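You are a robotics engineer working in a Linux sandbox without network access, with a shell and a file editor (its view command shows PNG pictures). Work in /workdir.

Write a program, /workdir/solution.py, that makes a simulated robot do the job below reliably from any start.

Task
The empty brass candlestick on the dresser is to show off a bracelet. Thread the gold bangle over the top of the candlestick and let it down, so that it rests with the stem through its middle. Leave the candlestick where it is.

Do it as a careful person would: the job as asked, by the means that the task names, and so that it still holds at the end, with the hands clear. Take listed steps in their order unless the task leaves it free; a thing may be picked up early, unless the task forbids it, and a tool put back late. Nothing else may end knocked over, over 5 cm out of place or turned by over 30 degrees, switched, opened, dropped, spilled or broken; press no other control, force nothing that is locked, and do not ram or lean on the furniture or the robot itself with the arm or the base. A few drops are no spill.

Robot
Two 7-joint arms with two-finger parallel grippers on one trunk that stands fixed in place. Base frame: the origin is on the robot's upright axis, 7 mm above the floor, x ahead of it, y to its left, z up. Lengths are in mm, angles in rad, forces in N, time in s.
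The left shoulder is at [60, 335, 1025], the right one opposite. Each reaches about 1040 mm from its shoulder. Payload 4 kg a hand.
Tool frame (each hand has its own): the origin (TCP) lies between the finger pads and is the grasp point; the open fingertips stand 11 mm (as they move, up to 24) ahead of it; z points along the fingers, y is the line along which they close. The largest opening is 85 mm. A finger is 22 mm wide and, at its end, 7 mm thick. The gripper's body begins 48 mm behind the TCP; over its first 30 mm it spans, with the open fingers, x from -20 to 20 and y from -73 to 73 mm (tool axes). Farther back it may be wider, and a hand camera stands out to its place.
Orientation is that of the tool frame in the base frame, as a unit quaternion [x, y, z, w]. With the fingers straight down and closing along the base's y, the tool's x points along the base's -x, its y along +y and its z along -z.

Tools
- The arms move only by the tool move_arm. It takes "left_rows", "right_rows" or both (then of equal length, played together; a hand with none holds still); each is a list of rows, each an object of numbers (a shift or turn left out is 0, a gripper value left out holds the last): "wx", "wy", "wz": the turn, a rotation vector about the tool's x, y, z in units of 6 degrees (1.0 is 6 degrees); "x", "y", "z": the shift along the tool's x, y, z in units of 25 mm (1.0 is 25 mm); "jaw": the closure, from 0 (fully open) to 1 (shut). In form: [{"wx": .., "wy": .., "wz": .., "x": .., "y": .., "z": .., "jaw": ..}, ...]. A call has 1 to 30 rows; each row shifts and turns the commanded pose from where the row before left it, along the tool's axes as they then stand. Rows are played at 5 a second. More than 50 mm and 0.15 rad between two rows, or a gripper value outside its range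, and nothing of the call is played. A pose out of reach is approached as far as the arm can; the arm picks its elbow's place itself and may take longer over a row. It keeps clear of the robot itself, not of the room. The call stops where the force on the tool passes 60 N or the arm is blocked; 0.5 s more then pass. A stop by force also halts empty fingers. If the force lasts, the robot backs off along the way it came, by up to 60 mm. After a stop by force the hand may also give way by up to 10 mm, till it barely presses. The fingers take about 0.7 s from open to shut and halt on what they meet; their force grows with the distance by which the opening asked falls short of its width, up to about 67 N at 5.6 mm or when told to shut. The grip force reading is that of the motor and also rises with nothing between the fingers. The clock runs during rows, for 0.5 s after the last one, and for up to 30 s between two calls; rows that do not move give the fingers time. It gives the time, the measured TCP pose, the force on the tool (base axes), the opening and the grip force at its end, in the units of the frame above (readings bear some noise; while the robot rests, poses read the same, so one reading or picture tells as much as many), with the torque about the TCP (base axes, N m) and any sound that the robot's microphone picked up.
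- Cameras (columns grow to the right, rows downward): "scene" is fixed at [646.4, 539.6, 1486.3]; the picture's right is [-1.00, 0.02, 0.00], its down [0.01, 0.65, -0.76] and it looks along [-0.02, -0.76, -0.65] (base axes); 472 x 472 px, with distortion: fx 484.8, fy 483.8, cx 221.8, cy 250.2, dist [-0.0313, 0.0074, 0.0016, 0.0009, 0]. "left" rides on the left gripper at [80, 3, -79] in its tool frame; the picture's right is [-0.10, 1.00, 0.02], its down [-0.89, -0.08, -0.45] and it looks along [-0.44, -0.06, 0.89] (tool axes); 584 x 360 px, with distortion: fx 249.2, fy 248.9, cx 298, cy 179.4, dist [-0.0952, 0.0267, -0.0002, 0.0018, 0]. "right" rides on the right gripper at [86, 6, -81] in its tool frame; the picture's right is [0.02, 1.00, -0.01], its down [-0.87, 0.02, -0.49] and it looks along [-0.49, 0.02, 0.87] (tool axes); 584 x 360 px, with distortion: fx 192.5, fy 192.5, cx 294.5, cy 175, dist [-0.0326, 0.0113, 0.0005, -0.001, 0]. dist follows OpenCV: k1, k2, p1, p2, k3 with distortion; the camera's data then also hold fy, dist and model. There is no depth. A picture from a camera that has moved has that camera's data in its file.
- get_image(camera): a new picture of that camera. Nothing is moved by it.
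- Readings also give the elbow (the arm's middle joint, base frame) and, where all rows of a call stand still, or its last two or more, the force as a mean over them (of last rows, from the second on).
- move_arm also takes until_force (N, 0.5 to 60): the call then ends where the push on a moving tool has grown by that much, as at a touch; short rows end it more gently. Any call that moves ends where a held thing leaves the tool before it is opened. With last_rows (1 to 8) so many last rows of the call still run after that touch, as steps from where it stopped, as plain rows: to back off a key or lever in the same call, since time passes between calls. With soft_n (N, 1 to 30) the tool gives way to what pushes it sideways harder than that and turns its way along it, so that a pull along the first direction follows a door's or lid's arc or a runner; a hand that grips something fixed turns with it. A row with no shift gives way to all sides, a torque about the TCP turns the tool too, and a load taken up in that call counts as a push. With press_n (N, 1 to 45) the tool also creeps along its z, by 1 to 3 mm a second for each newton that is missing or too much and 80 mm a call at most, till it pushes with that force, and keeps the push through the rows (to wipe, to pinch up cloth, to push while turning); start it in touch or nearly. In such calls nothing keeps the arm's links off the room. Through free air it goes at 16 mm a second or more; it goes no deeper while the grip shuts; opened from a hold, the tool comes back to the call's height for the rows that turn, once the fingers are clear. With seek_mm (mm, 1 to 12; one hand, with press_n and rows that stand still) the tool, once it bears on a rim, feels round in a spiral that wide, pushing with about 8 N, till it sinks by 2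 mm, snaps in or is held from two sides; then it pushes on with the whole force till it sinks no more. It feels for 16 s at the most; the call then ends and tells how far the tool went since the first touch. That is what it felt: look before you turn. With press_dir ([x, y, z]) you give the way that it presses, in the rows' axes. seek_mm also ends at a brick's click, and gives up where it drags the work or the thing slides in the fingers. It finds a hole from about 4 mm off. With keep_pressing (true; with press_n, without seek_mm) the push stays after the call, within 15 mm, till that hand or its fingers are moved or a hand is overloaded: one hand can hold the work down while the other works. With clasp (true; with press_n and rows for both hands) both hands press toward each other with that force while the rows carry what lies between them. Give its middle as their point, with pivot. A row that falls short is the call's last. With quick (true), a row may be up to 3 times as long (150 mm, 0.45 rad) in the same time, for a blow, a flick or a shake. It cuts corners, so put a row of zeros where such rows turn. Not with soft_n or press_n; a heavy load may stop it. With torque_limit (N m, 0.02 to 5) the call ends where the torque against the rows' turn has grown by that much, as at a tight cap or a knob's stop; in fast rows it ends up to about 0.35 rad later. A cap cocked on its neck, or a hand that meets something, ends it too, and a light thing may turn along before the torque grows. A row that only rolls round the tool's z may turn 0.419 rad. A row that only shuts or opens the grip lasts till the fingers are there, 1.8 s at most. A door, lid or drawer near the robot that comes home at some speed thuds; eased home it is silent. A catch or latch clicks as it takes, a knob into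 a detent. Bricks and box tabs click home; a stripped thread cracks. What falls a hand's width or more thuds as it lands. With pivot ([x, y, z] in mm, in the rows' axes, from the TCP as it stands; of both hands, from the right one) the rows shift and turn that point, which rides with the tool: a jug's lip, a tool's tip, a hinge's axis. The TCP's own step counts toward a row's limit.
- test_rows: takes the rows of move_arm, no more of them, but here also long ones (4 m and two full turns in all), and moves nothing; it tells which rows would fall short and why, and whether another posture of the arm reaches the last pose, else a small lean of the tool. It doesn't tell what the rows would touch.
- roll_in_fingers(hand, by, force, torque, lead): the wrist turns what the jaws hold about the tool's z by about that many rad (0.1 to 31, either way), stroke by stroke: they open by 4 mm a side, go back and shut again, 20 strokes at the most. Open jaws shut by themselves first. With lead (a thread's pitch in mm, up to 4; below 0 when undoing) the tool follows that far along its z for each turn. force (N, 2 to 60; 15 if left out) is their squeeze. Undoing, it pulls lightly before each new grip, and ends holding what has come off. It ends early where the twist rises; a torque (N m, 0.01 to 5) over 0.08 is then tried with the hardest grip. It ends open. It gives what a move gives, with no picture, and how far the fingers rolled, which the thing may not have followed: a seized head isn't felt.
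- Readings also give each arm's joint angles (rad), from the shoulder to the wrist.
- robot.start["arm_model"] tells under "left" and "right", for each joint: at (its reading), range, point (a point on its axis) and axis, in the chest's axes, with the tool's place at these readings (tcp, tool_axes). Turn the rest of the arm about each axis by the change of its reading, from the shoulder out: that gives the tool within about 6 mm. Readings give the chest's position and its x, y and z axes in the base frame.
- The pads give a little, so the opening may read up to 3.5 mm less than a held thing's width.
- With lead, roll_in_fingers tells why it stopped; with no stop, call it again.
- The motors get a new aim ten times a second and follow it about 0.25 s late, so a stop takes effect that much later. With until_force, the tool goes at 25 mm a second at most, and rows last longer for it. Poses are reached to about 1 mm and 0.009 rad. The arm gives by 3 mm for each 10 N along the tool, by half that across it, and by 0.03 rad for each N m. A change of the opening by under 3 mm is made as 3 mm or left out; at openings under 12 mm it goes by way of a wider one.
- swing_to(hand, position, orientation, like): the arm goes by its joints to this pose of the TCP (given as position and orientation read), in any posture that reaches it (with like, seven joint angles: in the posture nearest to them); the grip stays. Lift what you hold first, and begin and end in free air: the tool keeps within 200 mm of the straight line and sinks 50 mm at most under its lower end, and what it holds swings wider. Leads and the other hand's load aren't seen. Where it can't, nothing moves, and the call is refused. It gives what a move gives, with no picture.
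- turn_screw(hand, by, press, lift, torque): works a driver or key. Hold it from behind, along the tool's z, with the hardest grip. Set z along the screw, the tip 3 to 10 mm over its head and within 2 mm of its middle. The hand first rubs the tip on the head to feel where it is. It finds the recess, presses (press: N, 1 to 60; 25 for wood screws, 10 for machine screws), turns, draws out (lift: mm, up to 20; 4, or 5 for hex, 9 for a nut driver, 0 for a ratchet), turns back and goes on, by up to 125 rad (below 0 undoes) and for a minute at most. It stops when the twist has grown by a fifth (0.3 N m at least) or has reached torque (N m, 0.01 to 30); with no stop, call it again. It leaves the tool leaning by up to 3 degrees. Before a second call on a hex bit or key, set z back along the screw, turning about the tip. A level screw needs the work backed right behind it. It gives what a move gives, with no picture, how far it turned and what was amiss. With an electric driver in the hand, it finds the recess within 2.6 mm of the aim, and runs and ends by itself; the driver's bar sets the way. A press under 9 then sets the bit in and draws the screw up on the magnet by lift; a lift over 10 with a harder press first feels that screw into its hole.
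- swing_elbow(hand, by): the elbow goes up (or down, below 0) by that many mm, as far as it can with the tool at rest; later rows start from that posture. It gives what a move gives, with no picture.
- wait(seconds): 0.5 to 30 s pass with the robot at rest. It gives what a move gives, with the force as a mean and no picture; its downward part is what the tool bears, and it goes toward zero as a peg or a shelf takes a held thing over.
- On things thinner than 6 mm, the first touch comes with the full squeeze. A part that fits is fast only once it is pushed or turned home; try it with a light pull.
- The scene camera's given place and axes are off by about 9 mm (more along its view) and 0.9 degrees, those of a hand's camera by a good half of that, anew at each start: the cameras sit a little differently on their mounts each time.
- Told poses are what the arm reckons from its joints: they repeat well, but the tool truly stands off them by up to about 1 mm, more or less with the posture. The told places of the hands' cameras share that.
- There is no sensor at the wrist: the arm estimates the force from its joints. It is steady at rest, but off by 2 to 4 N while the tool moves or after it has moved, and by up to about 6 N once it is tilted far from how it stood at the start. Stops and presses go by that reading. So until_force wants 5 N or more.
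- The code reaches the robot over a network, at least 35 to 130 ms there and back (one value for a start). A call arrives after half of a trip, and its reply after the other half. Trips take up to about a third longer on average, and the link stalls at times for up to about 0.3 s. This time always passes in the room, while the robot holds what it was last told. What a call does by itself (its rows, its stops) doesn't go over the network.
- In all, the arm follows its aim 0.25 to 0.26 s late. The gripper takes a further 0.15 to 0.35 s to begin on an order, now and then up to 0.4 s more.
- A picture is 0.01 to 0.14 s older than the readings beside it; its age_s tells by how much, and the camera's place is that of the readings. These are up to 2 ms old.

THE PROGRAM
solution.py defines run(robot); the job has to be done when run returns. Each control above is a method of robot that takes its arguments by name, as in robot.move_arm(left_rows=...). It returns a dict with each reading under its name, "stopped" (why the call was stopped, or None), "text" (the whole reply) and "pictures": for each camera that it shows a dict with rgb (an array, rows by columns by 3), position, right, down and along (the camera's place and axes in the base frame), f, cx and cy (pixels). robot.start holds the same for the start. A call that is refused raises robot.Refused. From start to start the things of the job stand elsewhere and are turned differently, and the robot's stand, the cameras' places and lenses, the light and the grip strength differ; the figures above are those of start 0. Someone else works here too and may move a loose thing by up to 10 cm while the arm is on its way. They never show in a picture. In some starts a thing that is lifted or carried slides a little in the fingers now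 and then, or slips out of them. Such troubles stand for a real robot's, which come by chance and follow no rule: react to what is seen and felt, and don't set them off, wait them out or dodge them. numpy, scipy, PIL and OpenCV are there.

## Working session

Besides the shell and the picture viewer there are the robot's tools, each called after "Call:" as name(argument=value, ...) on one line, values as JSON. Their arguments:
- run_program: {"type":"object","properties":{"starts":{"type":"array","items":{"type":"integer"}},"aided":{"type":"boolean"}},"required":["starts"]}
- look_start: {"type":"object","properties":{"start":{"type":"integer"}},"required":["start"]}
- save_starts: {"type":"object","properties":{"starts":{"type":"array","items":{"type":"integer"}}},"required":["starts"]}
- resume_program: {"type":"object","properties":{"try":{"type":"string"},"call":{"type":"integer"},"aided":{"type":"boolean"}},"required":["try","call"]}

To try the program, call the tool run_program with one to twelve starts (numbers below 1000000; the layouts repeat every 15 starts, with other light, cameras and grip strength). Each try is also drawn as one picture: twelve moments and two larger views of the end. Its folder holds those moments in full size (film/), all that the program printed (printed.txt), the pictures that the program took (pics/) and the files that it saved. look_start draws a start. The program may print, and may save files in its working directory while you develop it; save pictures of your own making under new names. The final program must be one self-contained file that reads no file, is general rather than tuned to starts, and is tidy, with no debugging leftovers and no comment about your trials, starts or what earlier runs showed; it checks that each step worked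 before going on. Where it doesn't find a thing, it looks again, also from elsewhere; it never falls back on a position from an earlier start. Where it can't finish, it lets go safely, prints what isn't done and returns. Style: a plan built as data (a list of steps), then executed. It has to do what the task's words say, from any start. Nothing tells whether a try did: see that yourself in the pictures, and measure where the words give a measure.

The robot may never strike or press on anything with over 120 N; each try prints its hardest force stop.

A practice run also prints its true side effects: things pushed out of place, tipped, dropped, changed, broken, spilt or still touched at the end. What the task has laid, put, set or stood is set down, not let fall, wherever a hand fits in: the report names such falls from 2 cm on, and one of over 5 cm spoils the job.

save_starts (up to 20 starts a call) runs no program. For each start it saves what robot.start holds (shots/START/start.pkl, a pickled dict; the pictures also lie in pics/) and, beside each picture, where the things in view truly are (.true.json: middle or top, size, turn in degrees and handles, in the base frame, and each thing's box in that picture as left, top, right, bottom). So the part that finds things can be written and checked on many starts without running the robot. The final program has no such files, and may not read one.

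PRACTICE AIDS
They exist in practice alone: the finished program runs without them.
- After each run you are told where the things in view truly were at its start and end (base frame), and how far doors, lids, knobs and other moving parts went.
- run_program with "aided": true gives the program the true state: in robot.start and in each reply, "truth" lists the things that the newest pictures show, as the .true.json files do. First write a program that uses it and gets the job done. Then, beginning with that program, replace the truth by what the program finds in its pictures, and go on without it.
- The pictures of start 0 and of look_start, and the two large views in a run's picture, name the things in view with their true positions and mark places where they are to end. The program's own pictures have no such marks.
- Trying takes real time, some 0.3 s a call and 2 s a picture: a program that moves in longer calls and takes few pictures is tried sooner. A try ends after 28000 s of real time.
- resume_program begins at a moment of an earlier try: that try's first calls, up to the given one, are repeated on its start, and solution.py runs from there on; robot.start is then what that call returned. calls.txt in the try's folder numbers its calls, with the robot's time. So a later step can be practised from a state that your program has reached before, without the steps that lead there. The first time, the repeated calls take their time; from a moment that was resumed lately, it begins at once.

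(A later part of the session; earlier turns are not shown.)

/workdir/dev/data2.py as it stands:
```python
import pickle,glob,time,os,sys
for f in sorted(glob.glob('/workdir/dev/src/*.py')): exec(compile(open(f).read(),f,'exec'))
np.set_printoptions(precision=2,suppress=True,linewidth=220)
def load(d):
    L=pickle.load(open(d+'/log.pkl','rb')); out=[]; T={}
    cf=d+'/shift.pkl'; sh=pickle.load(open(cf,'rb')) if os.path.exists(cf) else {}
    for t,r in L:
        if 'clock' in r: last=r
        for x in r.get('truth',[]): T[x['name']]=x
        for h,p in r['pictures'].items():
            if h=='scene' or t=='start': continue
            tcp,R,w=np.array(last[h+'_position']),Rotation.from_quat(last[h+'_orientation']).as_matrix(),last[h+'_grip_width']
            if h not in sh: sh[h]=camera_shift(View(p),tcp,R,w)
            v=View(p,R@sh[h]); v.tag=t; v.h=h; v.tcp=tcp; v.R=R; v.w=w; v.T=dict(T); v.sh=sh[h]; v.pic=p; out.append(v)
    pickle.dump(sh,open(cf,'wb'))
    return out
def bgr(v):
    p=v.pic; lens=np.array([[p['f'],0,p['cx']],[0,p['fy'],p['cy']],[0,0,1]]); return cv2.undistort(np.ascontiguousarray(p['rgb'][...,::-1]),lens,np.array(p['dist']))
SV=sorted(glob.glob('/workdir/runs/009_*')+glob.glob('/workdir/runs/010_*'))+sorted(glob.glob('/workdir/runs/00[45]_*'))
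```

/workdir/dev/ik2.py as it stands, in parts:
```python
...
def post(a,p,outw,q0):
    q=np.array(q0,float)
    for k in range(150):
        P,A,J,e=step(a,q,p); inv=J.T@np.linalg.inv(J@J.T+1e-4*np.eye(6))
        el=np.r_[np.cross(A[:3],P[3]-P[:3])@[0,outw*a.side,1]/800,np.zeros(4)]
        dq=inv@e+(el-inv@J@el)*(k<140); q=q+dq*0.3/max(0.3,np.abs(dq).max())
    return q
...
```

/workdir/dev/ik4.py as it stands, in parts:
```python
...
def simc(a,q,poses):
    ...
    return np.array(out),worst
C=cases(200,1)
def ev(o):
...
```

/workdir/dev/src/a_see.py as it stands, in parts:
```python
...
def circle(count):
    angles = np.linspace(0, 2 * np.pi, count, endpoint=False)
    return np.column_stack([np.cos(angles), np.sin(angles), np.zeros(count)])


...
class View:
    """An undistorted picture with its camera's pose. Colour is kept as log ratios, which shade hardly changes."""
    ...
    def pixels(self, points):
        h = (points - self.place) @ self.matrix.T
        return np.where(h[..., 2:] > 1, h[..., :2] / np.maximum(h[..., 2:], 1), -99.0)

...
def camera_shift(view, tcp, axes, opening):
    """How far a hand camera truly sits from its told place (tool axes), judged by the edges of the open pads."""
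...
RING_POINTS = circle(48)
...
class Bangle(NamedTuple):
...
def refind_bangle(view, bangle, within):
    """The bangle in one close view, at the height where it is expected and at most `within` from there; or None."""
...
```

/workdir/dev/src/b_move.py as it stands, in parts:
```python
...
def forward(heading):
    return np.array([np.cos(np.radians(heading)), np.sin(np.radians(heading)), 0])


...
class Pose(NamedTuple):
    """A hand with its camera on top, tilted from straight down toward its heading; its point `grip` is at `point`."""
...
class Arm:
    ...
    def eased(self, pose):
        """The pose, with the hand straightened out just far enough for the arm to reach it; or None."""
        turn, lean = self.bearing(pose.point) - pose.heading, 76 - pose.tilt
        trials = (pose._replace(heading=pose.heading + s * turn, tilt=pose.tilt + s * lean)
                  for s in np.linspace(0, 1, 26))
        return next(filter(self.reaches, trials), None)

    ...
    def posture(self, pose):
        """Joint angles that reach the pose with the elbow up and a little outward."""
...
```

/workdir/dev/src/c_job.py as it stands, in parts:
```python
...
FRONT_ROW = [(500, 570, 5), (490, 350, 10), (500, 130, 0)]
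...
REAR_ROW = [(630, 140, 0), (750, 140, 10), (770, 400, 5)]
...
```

View /workdir/dev/a.png

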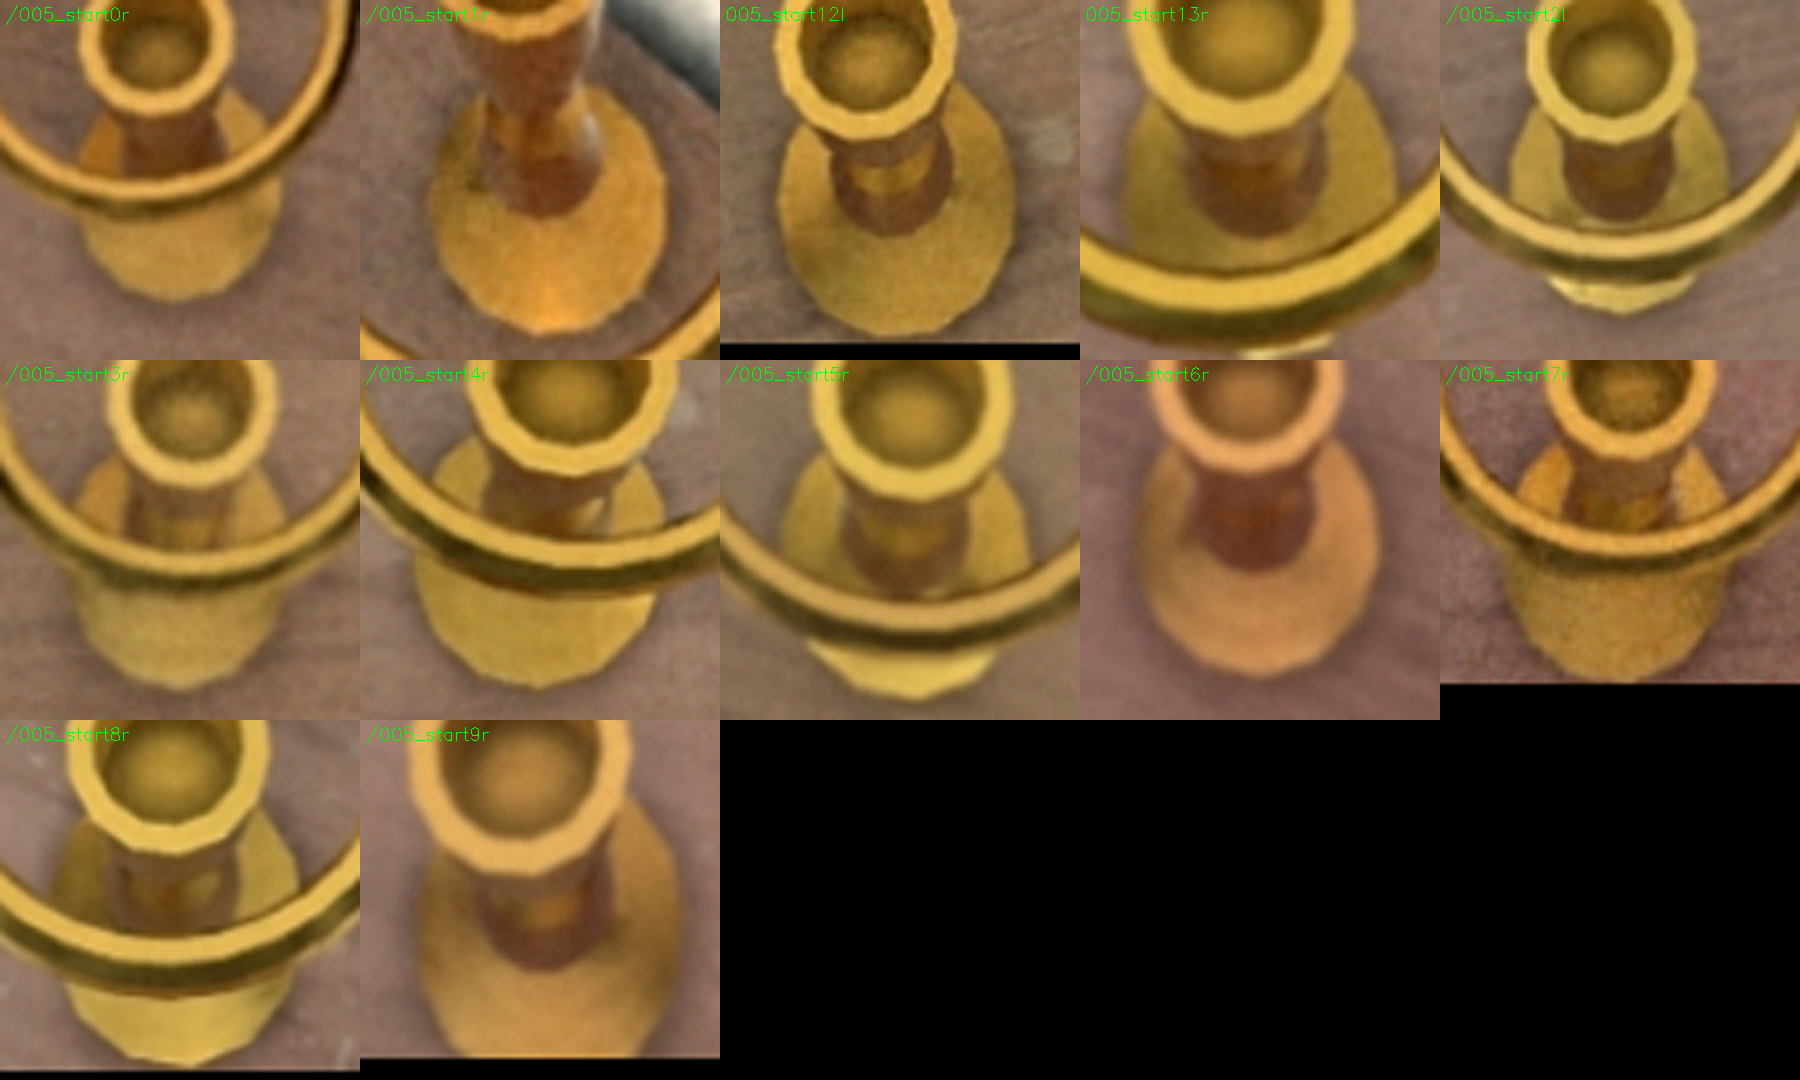

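```bash
cd /workdir/dev && cat > t5.py <<'E'
from data2 import *
ims=[]
for d in sorted(glob.glob('/workdir/runs/'+sys.argv[1]+'_*')):
    V=[v for v in load(d) if v.tag.startswith(('reach for','hand it'))][-4:]
    s=d[-11:]+V[0].h[0]
    for i,v in enumerate(V):
        b=v.T['bangle bracelet']; c=np.array(b['centre']); R=(b['size'][0]-b['size'][1])/2
        f=refind_bangle(v,Bangle(c+[2,2,0],R),140); hd=np.degrees(np.arctan2(v.R[0,1],-v.R[1,1]))
        s+=' | '+(f'{(f.centre-c)@forward(hd):5.1f} {(f.centre-c)@forward(hd+90):5.1f} {f.radius-R:5.1f}' if f else 'none')+f' {refind_bangle.score:.2f}'
        if i>=2 and f and len(ims)<12:
            im=bgr(v)
            for p in v.pixels(f.centre+f.radius*RING_POINTS): cv2.circle(im,tuple(p.round().astype(int).tolist()),0,(0,255,0),-1)
            ims.append(cv2.resize(im[170:360,150:450],None,fx=1.5,fy=1.5))
    print(s)
cv2.imwrite('a.png',np.vstack([np.hstack(ims[i:i+4]) for i in range(0,len(ims),4)]))
E
python t5.py "01[12]"
```

```text
011_start30r |   0.1  -0.4   0.2 0.73 |   0.7  -0.2   0.4 0.68 |   0.0  -0.3   0.4 0.72 |   1.0  -0.3   0.9 0.65
011_start31l |   2.1   1.1   0.5 0.55 |   1.5   0.5   0.7 0.55 |   1.7   0.5   0.4 0.55 |   1.4   0.9   0.8 0.47
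011_start40l |   1.1   2.3   0.7 0.73 |   0.2   1.7   1.0 0.67 |   0.1   1.3   1.0 0.68 |   0.6   1.2   0.9 0.62
/012_start0l |   1.6  -0.4   0.2 0.72 |   1.3  -0.5   0.4 0.69 |   1.2  -0.6   0.2 0.71 |   0.2   0.5   0.9 0.53
/012_start1l |  -0.2   3.4   0.4 0.65 |   0.4   2.1   0.6 0.65 |   1.8   1.9   0.2 0.67 |   1.0   1.7   0.6 0.53
012_start11l |   1.8  -1.4   0.7 0.78 |   1.4  -0.7   1.4 0.77 |   1.8  -0.6   1.1 0.77 |   1.3  -0.2   1.2 0.67
012_start12r |  -2.1  -0.3   0.8 0.62 |  -1.3  -1.0   1.2 0.67 |  -1.7  -0.8   1.0 0.69 |  -1.3  -0.2   1.2 0.56
/012_start2l |   2.6   0.6   0.3 0.54 |   1.9   0.6   0.4 0.54 |   1.4   0.4   0.2 0.59 |   1.9  -0.3   0.8 0.57
/012_start3l |   0.8  -0.9   0.3 0.71 |   0.7  -0.4   0.6 0.65 |   0.3  -0.5   0.2 0.67 |   3.5  -2.4  -1.2 0.52
/012_start4l |   1.4   2.1   0.4 0.65 |   0.7   1.6   0.7 0.65 |   0.9   1.0   0.2 0.64 |   1.4   0.5   0.5 0.51
/012_start5l |  -0.3  -0.3   0.5 0.59 |  -0.4   0.5   0.7 0.54 |   0.2   0.5   1.0 0.59 |   0.3  -0.1   0.4 0.59
/012_start6r |   3.6   1.9   0.8 0.67 |   1.8   1.7   0.9 0.69 |   1.9   1.5   0.5 0.66 |   0.7   1.3   1.5 0.59
/012_start7l |   1.9  -0.5   0.3 0.75 |   0.9   0.4   0.4 0.70 |   0.0   0.4   0.3 0.72 |   1.9   0.4   0.5 0.61
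/012_start8l |   0.2  -1.6   0.4 0.65 |   0.0  -0.5   0.9 0.67 |  -0.6  -0.1   0.6 0.68 |   0.4   0.5   1.2 0.58
/012_start9l |   0.7   0.2  -0.2 0.67 |   0.7   1.3   0.9 0.70 |   0.7   0.8   0.3 0.70 |   2.0   0.3   0.6 0.57
```

View /workdir/dev/a.png

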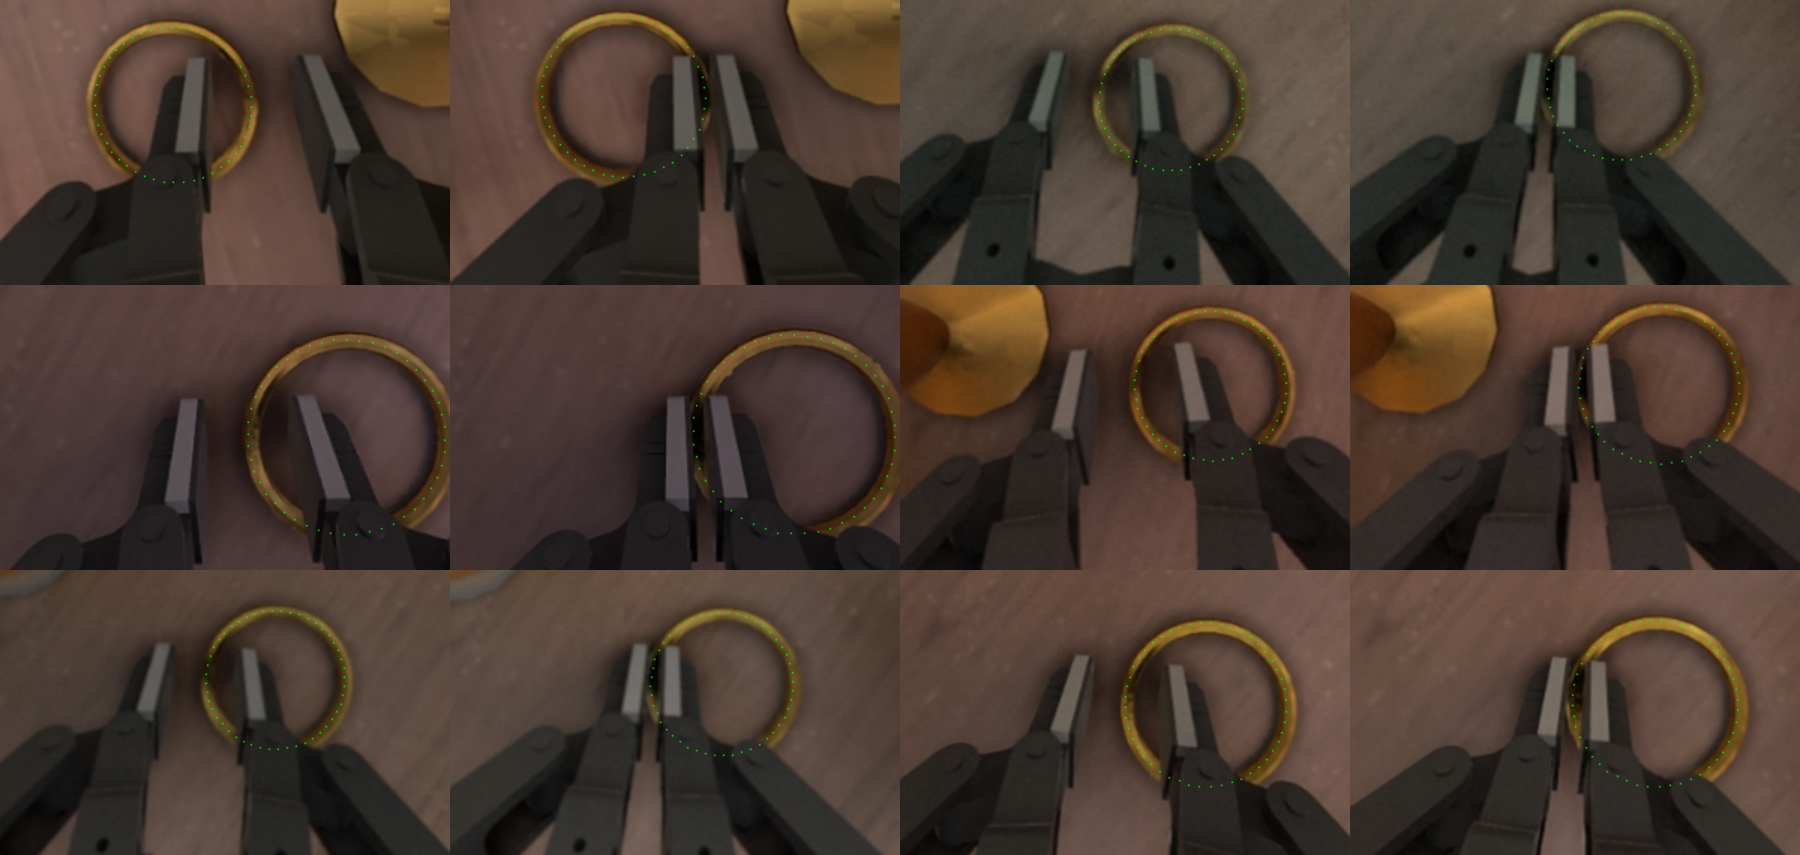

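```bash
cd /workdir/dev && sed -i 's/^C=cases(200,1)/C=cases(200,1) if __name__=="__main__" else []/' ik4.py && cat > ik5.py <<'E'
from ik4 import *
for rows in (FRONT_ROW+REAR_ROW,FRONT_ROW[::-1]+REAR_ROW[::-1]):
  for o in (.15,.3,.45,.6):
    s=str(o)
    for aside in (0,35,-35):
      for top in (730,870):
        a=l; pk=Pose(np.array([520,300,1300.]),-10,20); q=post(a,pk,o,[-o,.5,-o,1.6,0,.5,0])
        way=[a.eased(Pose(np.array([x,y+aside,1300 if x<550 else top+440.]),-i,50)) for x,y,i in rows]
        T,w=simc(a,q,[pk]+way+[pk]); s+=f' | {w:.0f} q1 {T[:,0].min():.1f}..{T[:,0].max():.1f} q2>{T[:,1].min():.1f} q3>{T[:,2].min():.1f} y {T[:,8].min():.0f}..{T[:,8].max():.0f}'
    print(s,T[-1,:7])
print(l.posture(pk))
E
python -W ignore ik5.py
```

```text
0.15 | 1 q1 -2.8..-0.4 q2>-0.6 q3>-2.1 y 99..365 | 1 q1 -3.0..-0.4 q2>-0.6 q3>-2.0 y 120..365 | 1 q1 -2.9..-0.4 q2>-0.6 q3>-2.1 y 119..379 | 1 q1 -3.1..-0.4 q2>-0.6 q3>-2.0 y 128..379 | 1 q1 -2.7..-0.4 q2>-0.6 q3>-2.1 y 82..364 | 1 q1 -2.9..-0.4 q2>-0.7 q3>-2.0 y 106..364 [-2.47 -0.35 -1.84  0.84 -0.6   1.86  0.47]
0.3 | 1 q1 -2.7..-0.7 q2>-1.0 q3>-1.5 y -18..401 | 1 q1 -2.9..-0.7 q2>-0.9 q3>-1.5 y 6..401 | 1 q1 -2.8..-0.7 q2>-1.0 q3>-1.5 y -11..413 | 1 q1 -3.0..-0.7 q2>-0.9 q3>-1.5 y 9..413 | 1 q1 -2.6..-0.7 q2>-1.0 q3>-1.5 y -21..400 | 1 q1 -2.8..-0.7 q2>-0.9 q3>-1.5 y 5..400 [-2.45 -0.54 -1.31  0.84 -1.01  2.04  0.65]
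0.45 | 0 q1 -3.1..-0.8 q2>-0.5 q3>-3.1 y 260..518 | 1 q1 -3.1..-0.8 q2>-0.5 q3>-3.1 y 256..518 | 155 q1 -3.1..-0.8 q2>-0.4 q3>-3.1 y 273..537 | 0 q1 -3.1..-0.8 q2>-0.6 q3>-3.1 y 221..537 | 0 q1 -3.1..-0.8 q2>-0.4 q3>-3.1 y 245..500 | 1 q1 -3.1..-0.8 q2>-0.5 q3>-3.1 y 241..500 [-2.78 -0.23 -2.53  0.85 -0.27  1.76  0.3 ]
0.6 | 0 q1 -3.1..-0.8 q2>-0.5 q3>-3.1 y 244..580 | 1 q1 -3.1..-0.8 q2>-0.5 q3>-2.8 y 236..580 | 0 q1 -3.1..-0.8 q2>-0.5 q3>-3.0 y 254..594 | 0 q1 -3.1..-0.8 q2>-0.6 q3>-2.8 y 221..594 | 0 q1 -3.1..-0.8 q2>-0.4 q3>-3.1 y 231..567 | 1 q1 -3.1..-0.8 q2>-0.5 q3>-2.9 y 225..567 [-2.78 -0.23 -2.53  0.85 -0.27  1.76  0.3 ]
0.15 | 1 q1 -0.3..1.5 q2>-0.3 q3>-0.8 y 183..354 | 1 q1 -0.3..1.3 q2>-0.3 q3>-0.8 y 207..354 | 1 q1 -0.3..1.5 q2>-0.3 q3>-0.7 y 204..354 | 1 q1 -0.3..1.3 q2>-0.3 q3>-0.7 y 218..354 | 1 q1 -0.3..1.5 q2>-0.3 q3>-0.8 y 170..356 | 1 q1 -0.3..1.2 q2>-0.3 q3>-0.8 y 199..356 [ 0.64  0.23  0.95  0.89 -0.34  1.77  0.31]
0.3 | 0 q1 -0.7..1.3 q2>-0.3 q3>-1.2 y 220..387 | 1 q1 -0.7..1.0 q2>-0.3 q3>-1.2 y 237..387 | 0 q1 -0.8..1.2 q2>-0.3 q3>-1.0 y 244..385 | 1 q1 -0.8..0.8 q2>-0.3 q3>-1.0 y 244..385 | 0 q1 -0.6..1.3 q2>-0.3 q3>-1.2 y 207..389 | 1 q1 -0.6..1.0 q2>-0.3 q3>-1.2 y 227..389 [ 0.47  0.21  0.65  0.88 -0.24  1.75  0.25]
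0.45 | 0 q1 -1.1..1.1 q2>-0.4 q3>-1.4 y 202..414 | 1 q1 -1.1..0.8 q2>-0.4 q3>-1.4 y 202..414 | 1 q1 -1.6..-0.4 q2>0.1 q3>-2.4 y 349..662 | 1 q1 -1.6..-0.2 q2>0.1 q3>-2.4 y 349..662 | 0 q1 -0.8..1.3 q2>-0.3 q3>-1.4 y 208..415 | 1 q1 -0.8..1.0 q2>-0.3 q3>-1.4 y 229..415 [ 0.45  0.2   0.63  0.88 -0.23  1.75  0.24]
0.6 | 1 q1 -1.5..-0.3 q2>0.1 q3>-2.4 y 358..671 | 1 q1 -1.5..-0.1 q2>0.1 q3>-2.4 y 358..671 | 1 q1 -1.6..-0.4 q2>0.2 q3>-2.4 y 390..666 | 1 q1 -1.6..-0.2 q2>0.2 q3>-2.4 y 390..666 | 0 q1 -0.8..1.3 q2>-0.3 q3>-1.6 y 208..433 | 1 q1 -0.8..1.0 q2>-0.3 q3>-1.6 y 229..433 [ 0.45  0.2   0.64  0.88 -0.23  1.75  0.24]
[-0.41  0.25 -0.71  0.85  0.19  1.74 -0.01]
```

```bash
cd /workdir/dev && cat > t6.py <<'E'
from data2 import *
for d in sorted(glob.glob('/workdir/runs/01[12]_*')):
    V=[v for v in load(d) if v.tag.startswith('look from')][:12]
    for h in('left','right'):
        t=time.time(); S=[camera_shift(View(v.pic),v.tcp,v.R,v.w) for v in V if v.h==h]
        ok=np.array([s for s in S if s is not None]); print(d[-11:],h[0],len(S)-len(ok),np.median(ok,0),np.abs(ok-np.median(ok,0)).max(1),round((time.time()-t)/6,2))
E
python t6.py; cat tp.py; sed -i 's/^for rows in .*/F=FRONT_ROW\nfor rows in ([F[2],F[0],F[1]]+REAR_ROW[::-1],[F[2],F[0],F[1]]+SPARE_ROW+REAR_ROW[::-1]):/; s/520,300,1300/520,360,1300/' ik5.py; python -W ignore ik5.py
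```

```text
011_start30 l 0 [2.02 3.48 2.33] [0.14 0.17 0.31 0.38 0.58 0.22] 0.25
011_start30 r 0 [-8.34 -3.58  9.59] [0.22 0.1  0.37 0.23 0.52 0.28] 0.22
011_start31 l 0 [ 5.76  1.04 -3.77] [0.23 0.23 0.15 0.33 0.37 0.38] 0.24
011_start31 r 0 [-2.67 -2.6   7.74] [0.15 0.6  0.1  0.08 0.08 0.41] 0.24
011_start40 l 0 [-1.26  0.42  6.18] [0.19 0.2  0.19 0.41 0.54 1.24] 0.21
011_start40 r 0 [ 2.23 -0.09  2.86] [0.19 0.41 0.38 0.34 0.29 0.41] 0.22
/012_start0 l 0 [ 1.04  4.32 -2.64] [0.06 0.3  0.19 0.42 0.06 0.38] 0.24
/012_start0 r 0 [-3.57  1.72 -6.2 ] [0.09 0.34 0.65 0.08 0.19 0.08] 0.22
/012_start1 l 0 [ 4.96  3.88 -5.35] [0.81 0.14 0.11 0.37 0.57 0.05] 0.24
/012_start1 r 0 [ 1.94 -0.49  6.66] [0.16 0.09 0.47 0.41 0.31 0.04] 0.22
012_start11 l 0 [ 4.86 -1.33  0.73] [0.39 0.51 0.21 0.26 0.57 0.2 ] 0.23
012_start11 r 0 [ 5.83 -5.98 -4.95] [0.34 0.5  0.16 0.25 0.71 0.35] 0.22
012_start12 l 0 [ 1.7   1.67 -2.9 ] [0.18 0.24 0.25 0.27 0.31 0.68] 0.24
012_start12 r 0 [-0.85  1.74 -0.47] [0.17 0.34 0.23 0.54 0.91 0.57] 0.21
/012_start2 l 0 [3.01 1.23 2.16] [0.18 0.26 0.67 0.16 0.35 1.03] 0.23
/012_start2 r 0 [ 3.15 -4.27 -5.55] [0.29 0.32 0.42 0.35 0.58 0.44] 0.23
/012_start3 l 0 [-4.11 -7.63  3.54] [0.09 0.36 0.13 0.09 0.08 0.31] 0.23
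/012_start3 r 0 [ 3.15 -2.7  -3.23] [0.75 0.15 0.4  0.03 0.56 0.86] 0.23
/012_start4 l 0 [ 4.84 -1.56 -2.68] [0.18 0.05 0.17 0.55 0.57 0.2 ] 0.23
/012_start4 r 0 [-2.38 -5.67 -1.84] [0.15 0.42 0.78 0.18 1.14 1.27] 0.23
/012_start5 l 0 [ 4.31 -5.69 -5.36] [0.2  0.08 0.12 0.23 0.47 0.09] 0.21
/012_start5 r 0 [-0.09  0.82 -5.6 ] [0.05 0.01 0.15 0.27 0.24 0.54] 0.21
/012_start6 l 0 [-3.71 -2.34  2.03] [0.33 0.16 0.11 0.21 0.22 0.94] 0.22
/012_start6 r 0 [  8.91  -0.46 -16.71] [0.04 0.04 0.07 0.22 0.82 0.46] 0.22
/012_start7 l 0 [ 0.85  3.14 -0.92] [0.06 0.19 0.14 0.13 0.34 0.27] 0.23
/012_start7 r 0 [ 1.35  0.42 -6.16] [0.26 0.33 0.56 0.11 0.34 0.13] 0.22
/012_start8 l 0 [-5.73  1.68  9.18] [0.08 0.25 0.29 0.25 0.42 0.33] 0.21
/012_start8 r 0 [ 6.63 -4.29 -6.18] [0.61 0.27 0.28 0.07 0.08 0.51] 0.22
/012_start9 l 0 [ 5.19 -2.18 -1.18] [0.16 0.65 0.28 0.23 0.33 0.03] 0.23
/012_start9 r 0 [ 2.71 -1.52  1.24] [0.17 0.24 0.03 0.23 0.16 0.28] 0.22
from data2 import *
class R: pass
for d in SV[:15]:
    V=[v for v in load(d) if v.tag=='sv']; r=R(); r.start=pickle.load(open(d+'/log.pkl','rb'))[0][1]
    job=Job(r); job.views=V; job.room=R(); job.room.top=0; job.map_dresser(); s=d[-7:]; t=time.time()
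    for c,h in (job.arms,job.arms[::-1]):
        a=job.space.threading(c,job.bangle); b=job.space.handover(c,h,job.bangle)
        s+=f" | {c.name} thr {a.gap:.0f} az {a.how or 0:.0f} ({c.bearing(job.stick.base):.0f}) hand {b.gap:.0f} az {b.how or 0:.0f} ({c.bearing(job.bangle.centre):.0f})"
    p=work_plan(job); print(s,'->',len(p),p[1].arguments[0].name,round(time.time()-t,1),flush=True)
a=job.arms[0]; print(a.span,a.hand_length,a.posture(a.park),job.arms[1].posture(job.arms[1].park),a.posture(Pose(np.array([500,570,1300]),-5,50)))
0.15 | 0 q1 -0.5..1.1 q2>-0.3 q3>-0.9 y 240..367 | 1 q1 -0.5..0.8 q2>-0.3 q3>-0.9 y 258..367 | 0 q1 -0.5..1.1 q2>-0.3 q3>-0.9 y 253..365 | 1 q1 -0.5..0.8 q2>-0.3 q3>-0.9 y 269..367 | 1 q1 -0.5..1.1 q2>-0.3 q3>-1.0 y 230..368 | 1 q1 -0.5..0.8 q2>-0.3 q3>-1.0 y 247..368 [ 0.17  0.2   0.46  0.87 -0.24  1.76  0.36]
0.3 | 1 q1 -0.9..0.8 q2>-0.3 q3>-1.2 y 230..405 | 1 q1 -0.9..0.5 q2>-0.3 q3>-1.2 y 230..405 | 1 q1 -1.0..0.7 q2>-0.4 q3>-1.1 y 204..403 | 1 q1 -1.0..0.4 q2>-0.4 q3>-1.1 y 204..403 | 1 q1 -1.0..1.0 q2>-0.3 q3>-1.6 y 245..405 | 1 q1 -1.0..0.7 q2>-0.3 q3>-1.6 y 260..405 [ 0.05  0.2   0.28  0.86 -0.19  1.76  0.33]
0.45 | 1 q1 -1.6..-0.3 q2>0.1 q3>-2.4 y 351..652 | 1 q1 -1.6..-0.1 q2>0.1 q3>-2.4 y 351..652 | 1 q1 -1.7..-0.4 q2>0.1 q3>-2.4 y 364..648 | 1 q1 -1.7..-0.2 q2>0.1 q3>-2.4 y 364..648 | 1 q1 -1.5..-0.2 q2>-0.0 q3>-2.4 y 309..661 | 1 q1 -1.5..-0.0 q2>-0.0 q3>-2.4 y 309..661 [-0.76  0.59 -1.82  0.83  0.92  1.96 -0.27]
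0.6 | 1 q1 -1.6..-0.3 q2>0.1 q3>-2.4 y 355..664 | 1 q1 -1.6..-0.1 q2>0.1 q3>-2.4 y 355..664 | 1 q1 -1.6..-0.4 q2>0.1 q3>-2.4 y 387..660 | 1 q1 -1.6..-0.2 q2>0.1 q3>-2.4 y 387..660 | 1 q1 -1.5..-0.2 q2>-0.1 q3>-2.5 y 300..672 | 1 q1 -1.5..-0.0 q2>-0.1 q3>-2.5 y 300..672 [-0.73  0.64 -1.94  0.83  1.04  2.02 -0.32]
0.15 | 0 q1 -0.7..0.5 q2>-0.3 q3>-0.9 y 296..422 | 1 q1 -0.5..0.4 q2>-0.3 q3>-0.9 y 299..402 | 0 q1 -0.7..0.5 q2>-0.3 q3>-0.9 y 301..425 | 1 q1 -0.5..0.3 q2>-0.3 q3>-0.9 y 303..408 | 0 q1 -0.7..0.4 q2>-0.3 q3>-1.0 y 293..422 | 1 q1 -0.5..0.4 q2>-0.3 q3>-1.0 y 288..398 [-0.25  0.21 -0.17  0.85 -0.05  1.75  0.24]
0.3 | 1 q1 -1.3..-0.0 q2>-0.3 q3>-1.6 y 230..496 | 1 q1 -1.0..0.1 q2>-0.3 q3>-1.2 y 230..444 | 1 q1 -1.4..-0.3 q2>-0.4 q3>-1.6 y 204..530 | 1 q1 -1.3..-0.1 q2>-0.4 q3>-1.2 y 204..464 | 1 q1 -1.1..0.2 q2>-0.3 q3>-1.6 y 280..453 | 1 q1 -1.0..0.2 q2>-0.3 q3>-1.6 y 280..420 [-0.44  0.23 -0.48  0.84  0.05  1.74  0.18]
0.45 | 1 q1 -1.6..-0.2 q2>0.1 q3>-2.4 y 351..652 | 1 q1 -1.6..-0.1 q2>0.1 q3>-2.4 y 351..652 | 1 q1 -1.7..-0.3 q2>0.1 q3>-2.4 y 364..648 | 1 q1 -1.7..-0.2 q2>0.1 q3>-2.4 y 364..648 | 1 q1 -1.5..-0.2 q2>-0.0 q3>-2.4 y 309..661 | 1 q1 -1.5..0.0 q2>-0.0 q3>-2.4 y 309..661 [-0.8   0.45 -1.48  0.83  0.62  1.84 -0.13]
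0.6 | 1 q1 -1.6..-0.3 q2>0.1 q3>-2.4 y 355..664 | 1 q1 -1.6..-0.1 q2>0.1 q3>-2.4 y 355..664 | 1 q1 -1.6..-0.4 q2>0.1 q3>-2.4 y 384..660 | 1 q1 -1.6..-0.2 q2>0.1 q3>-2.4 y 383..660 | 1 q1 -1.5..-0.2 q2>-0.1 q3>-2.5 y 300..672 | 1 q1 -1.5..-0.0 q2>-0.1 q3>-2.5 y 300..672 [-0.78  0.54 -1.71  0.83  0.82  1.92 -0.23]
[-0.58  0.26 -0.73  0.84  0.15  1.75  0.13]
```

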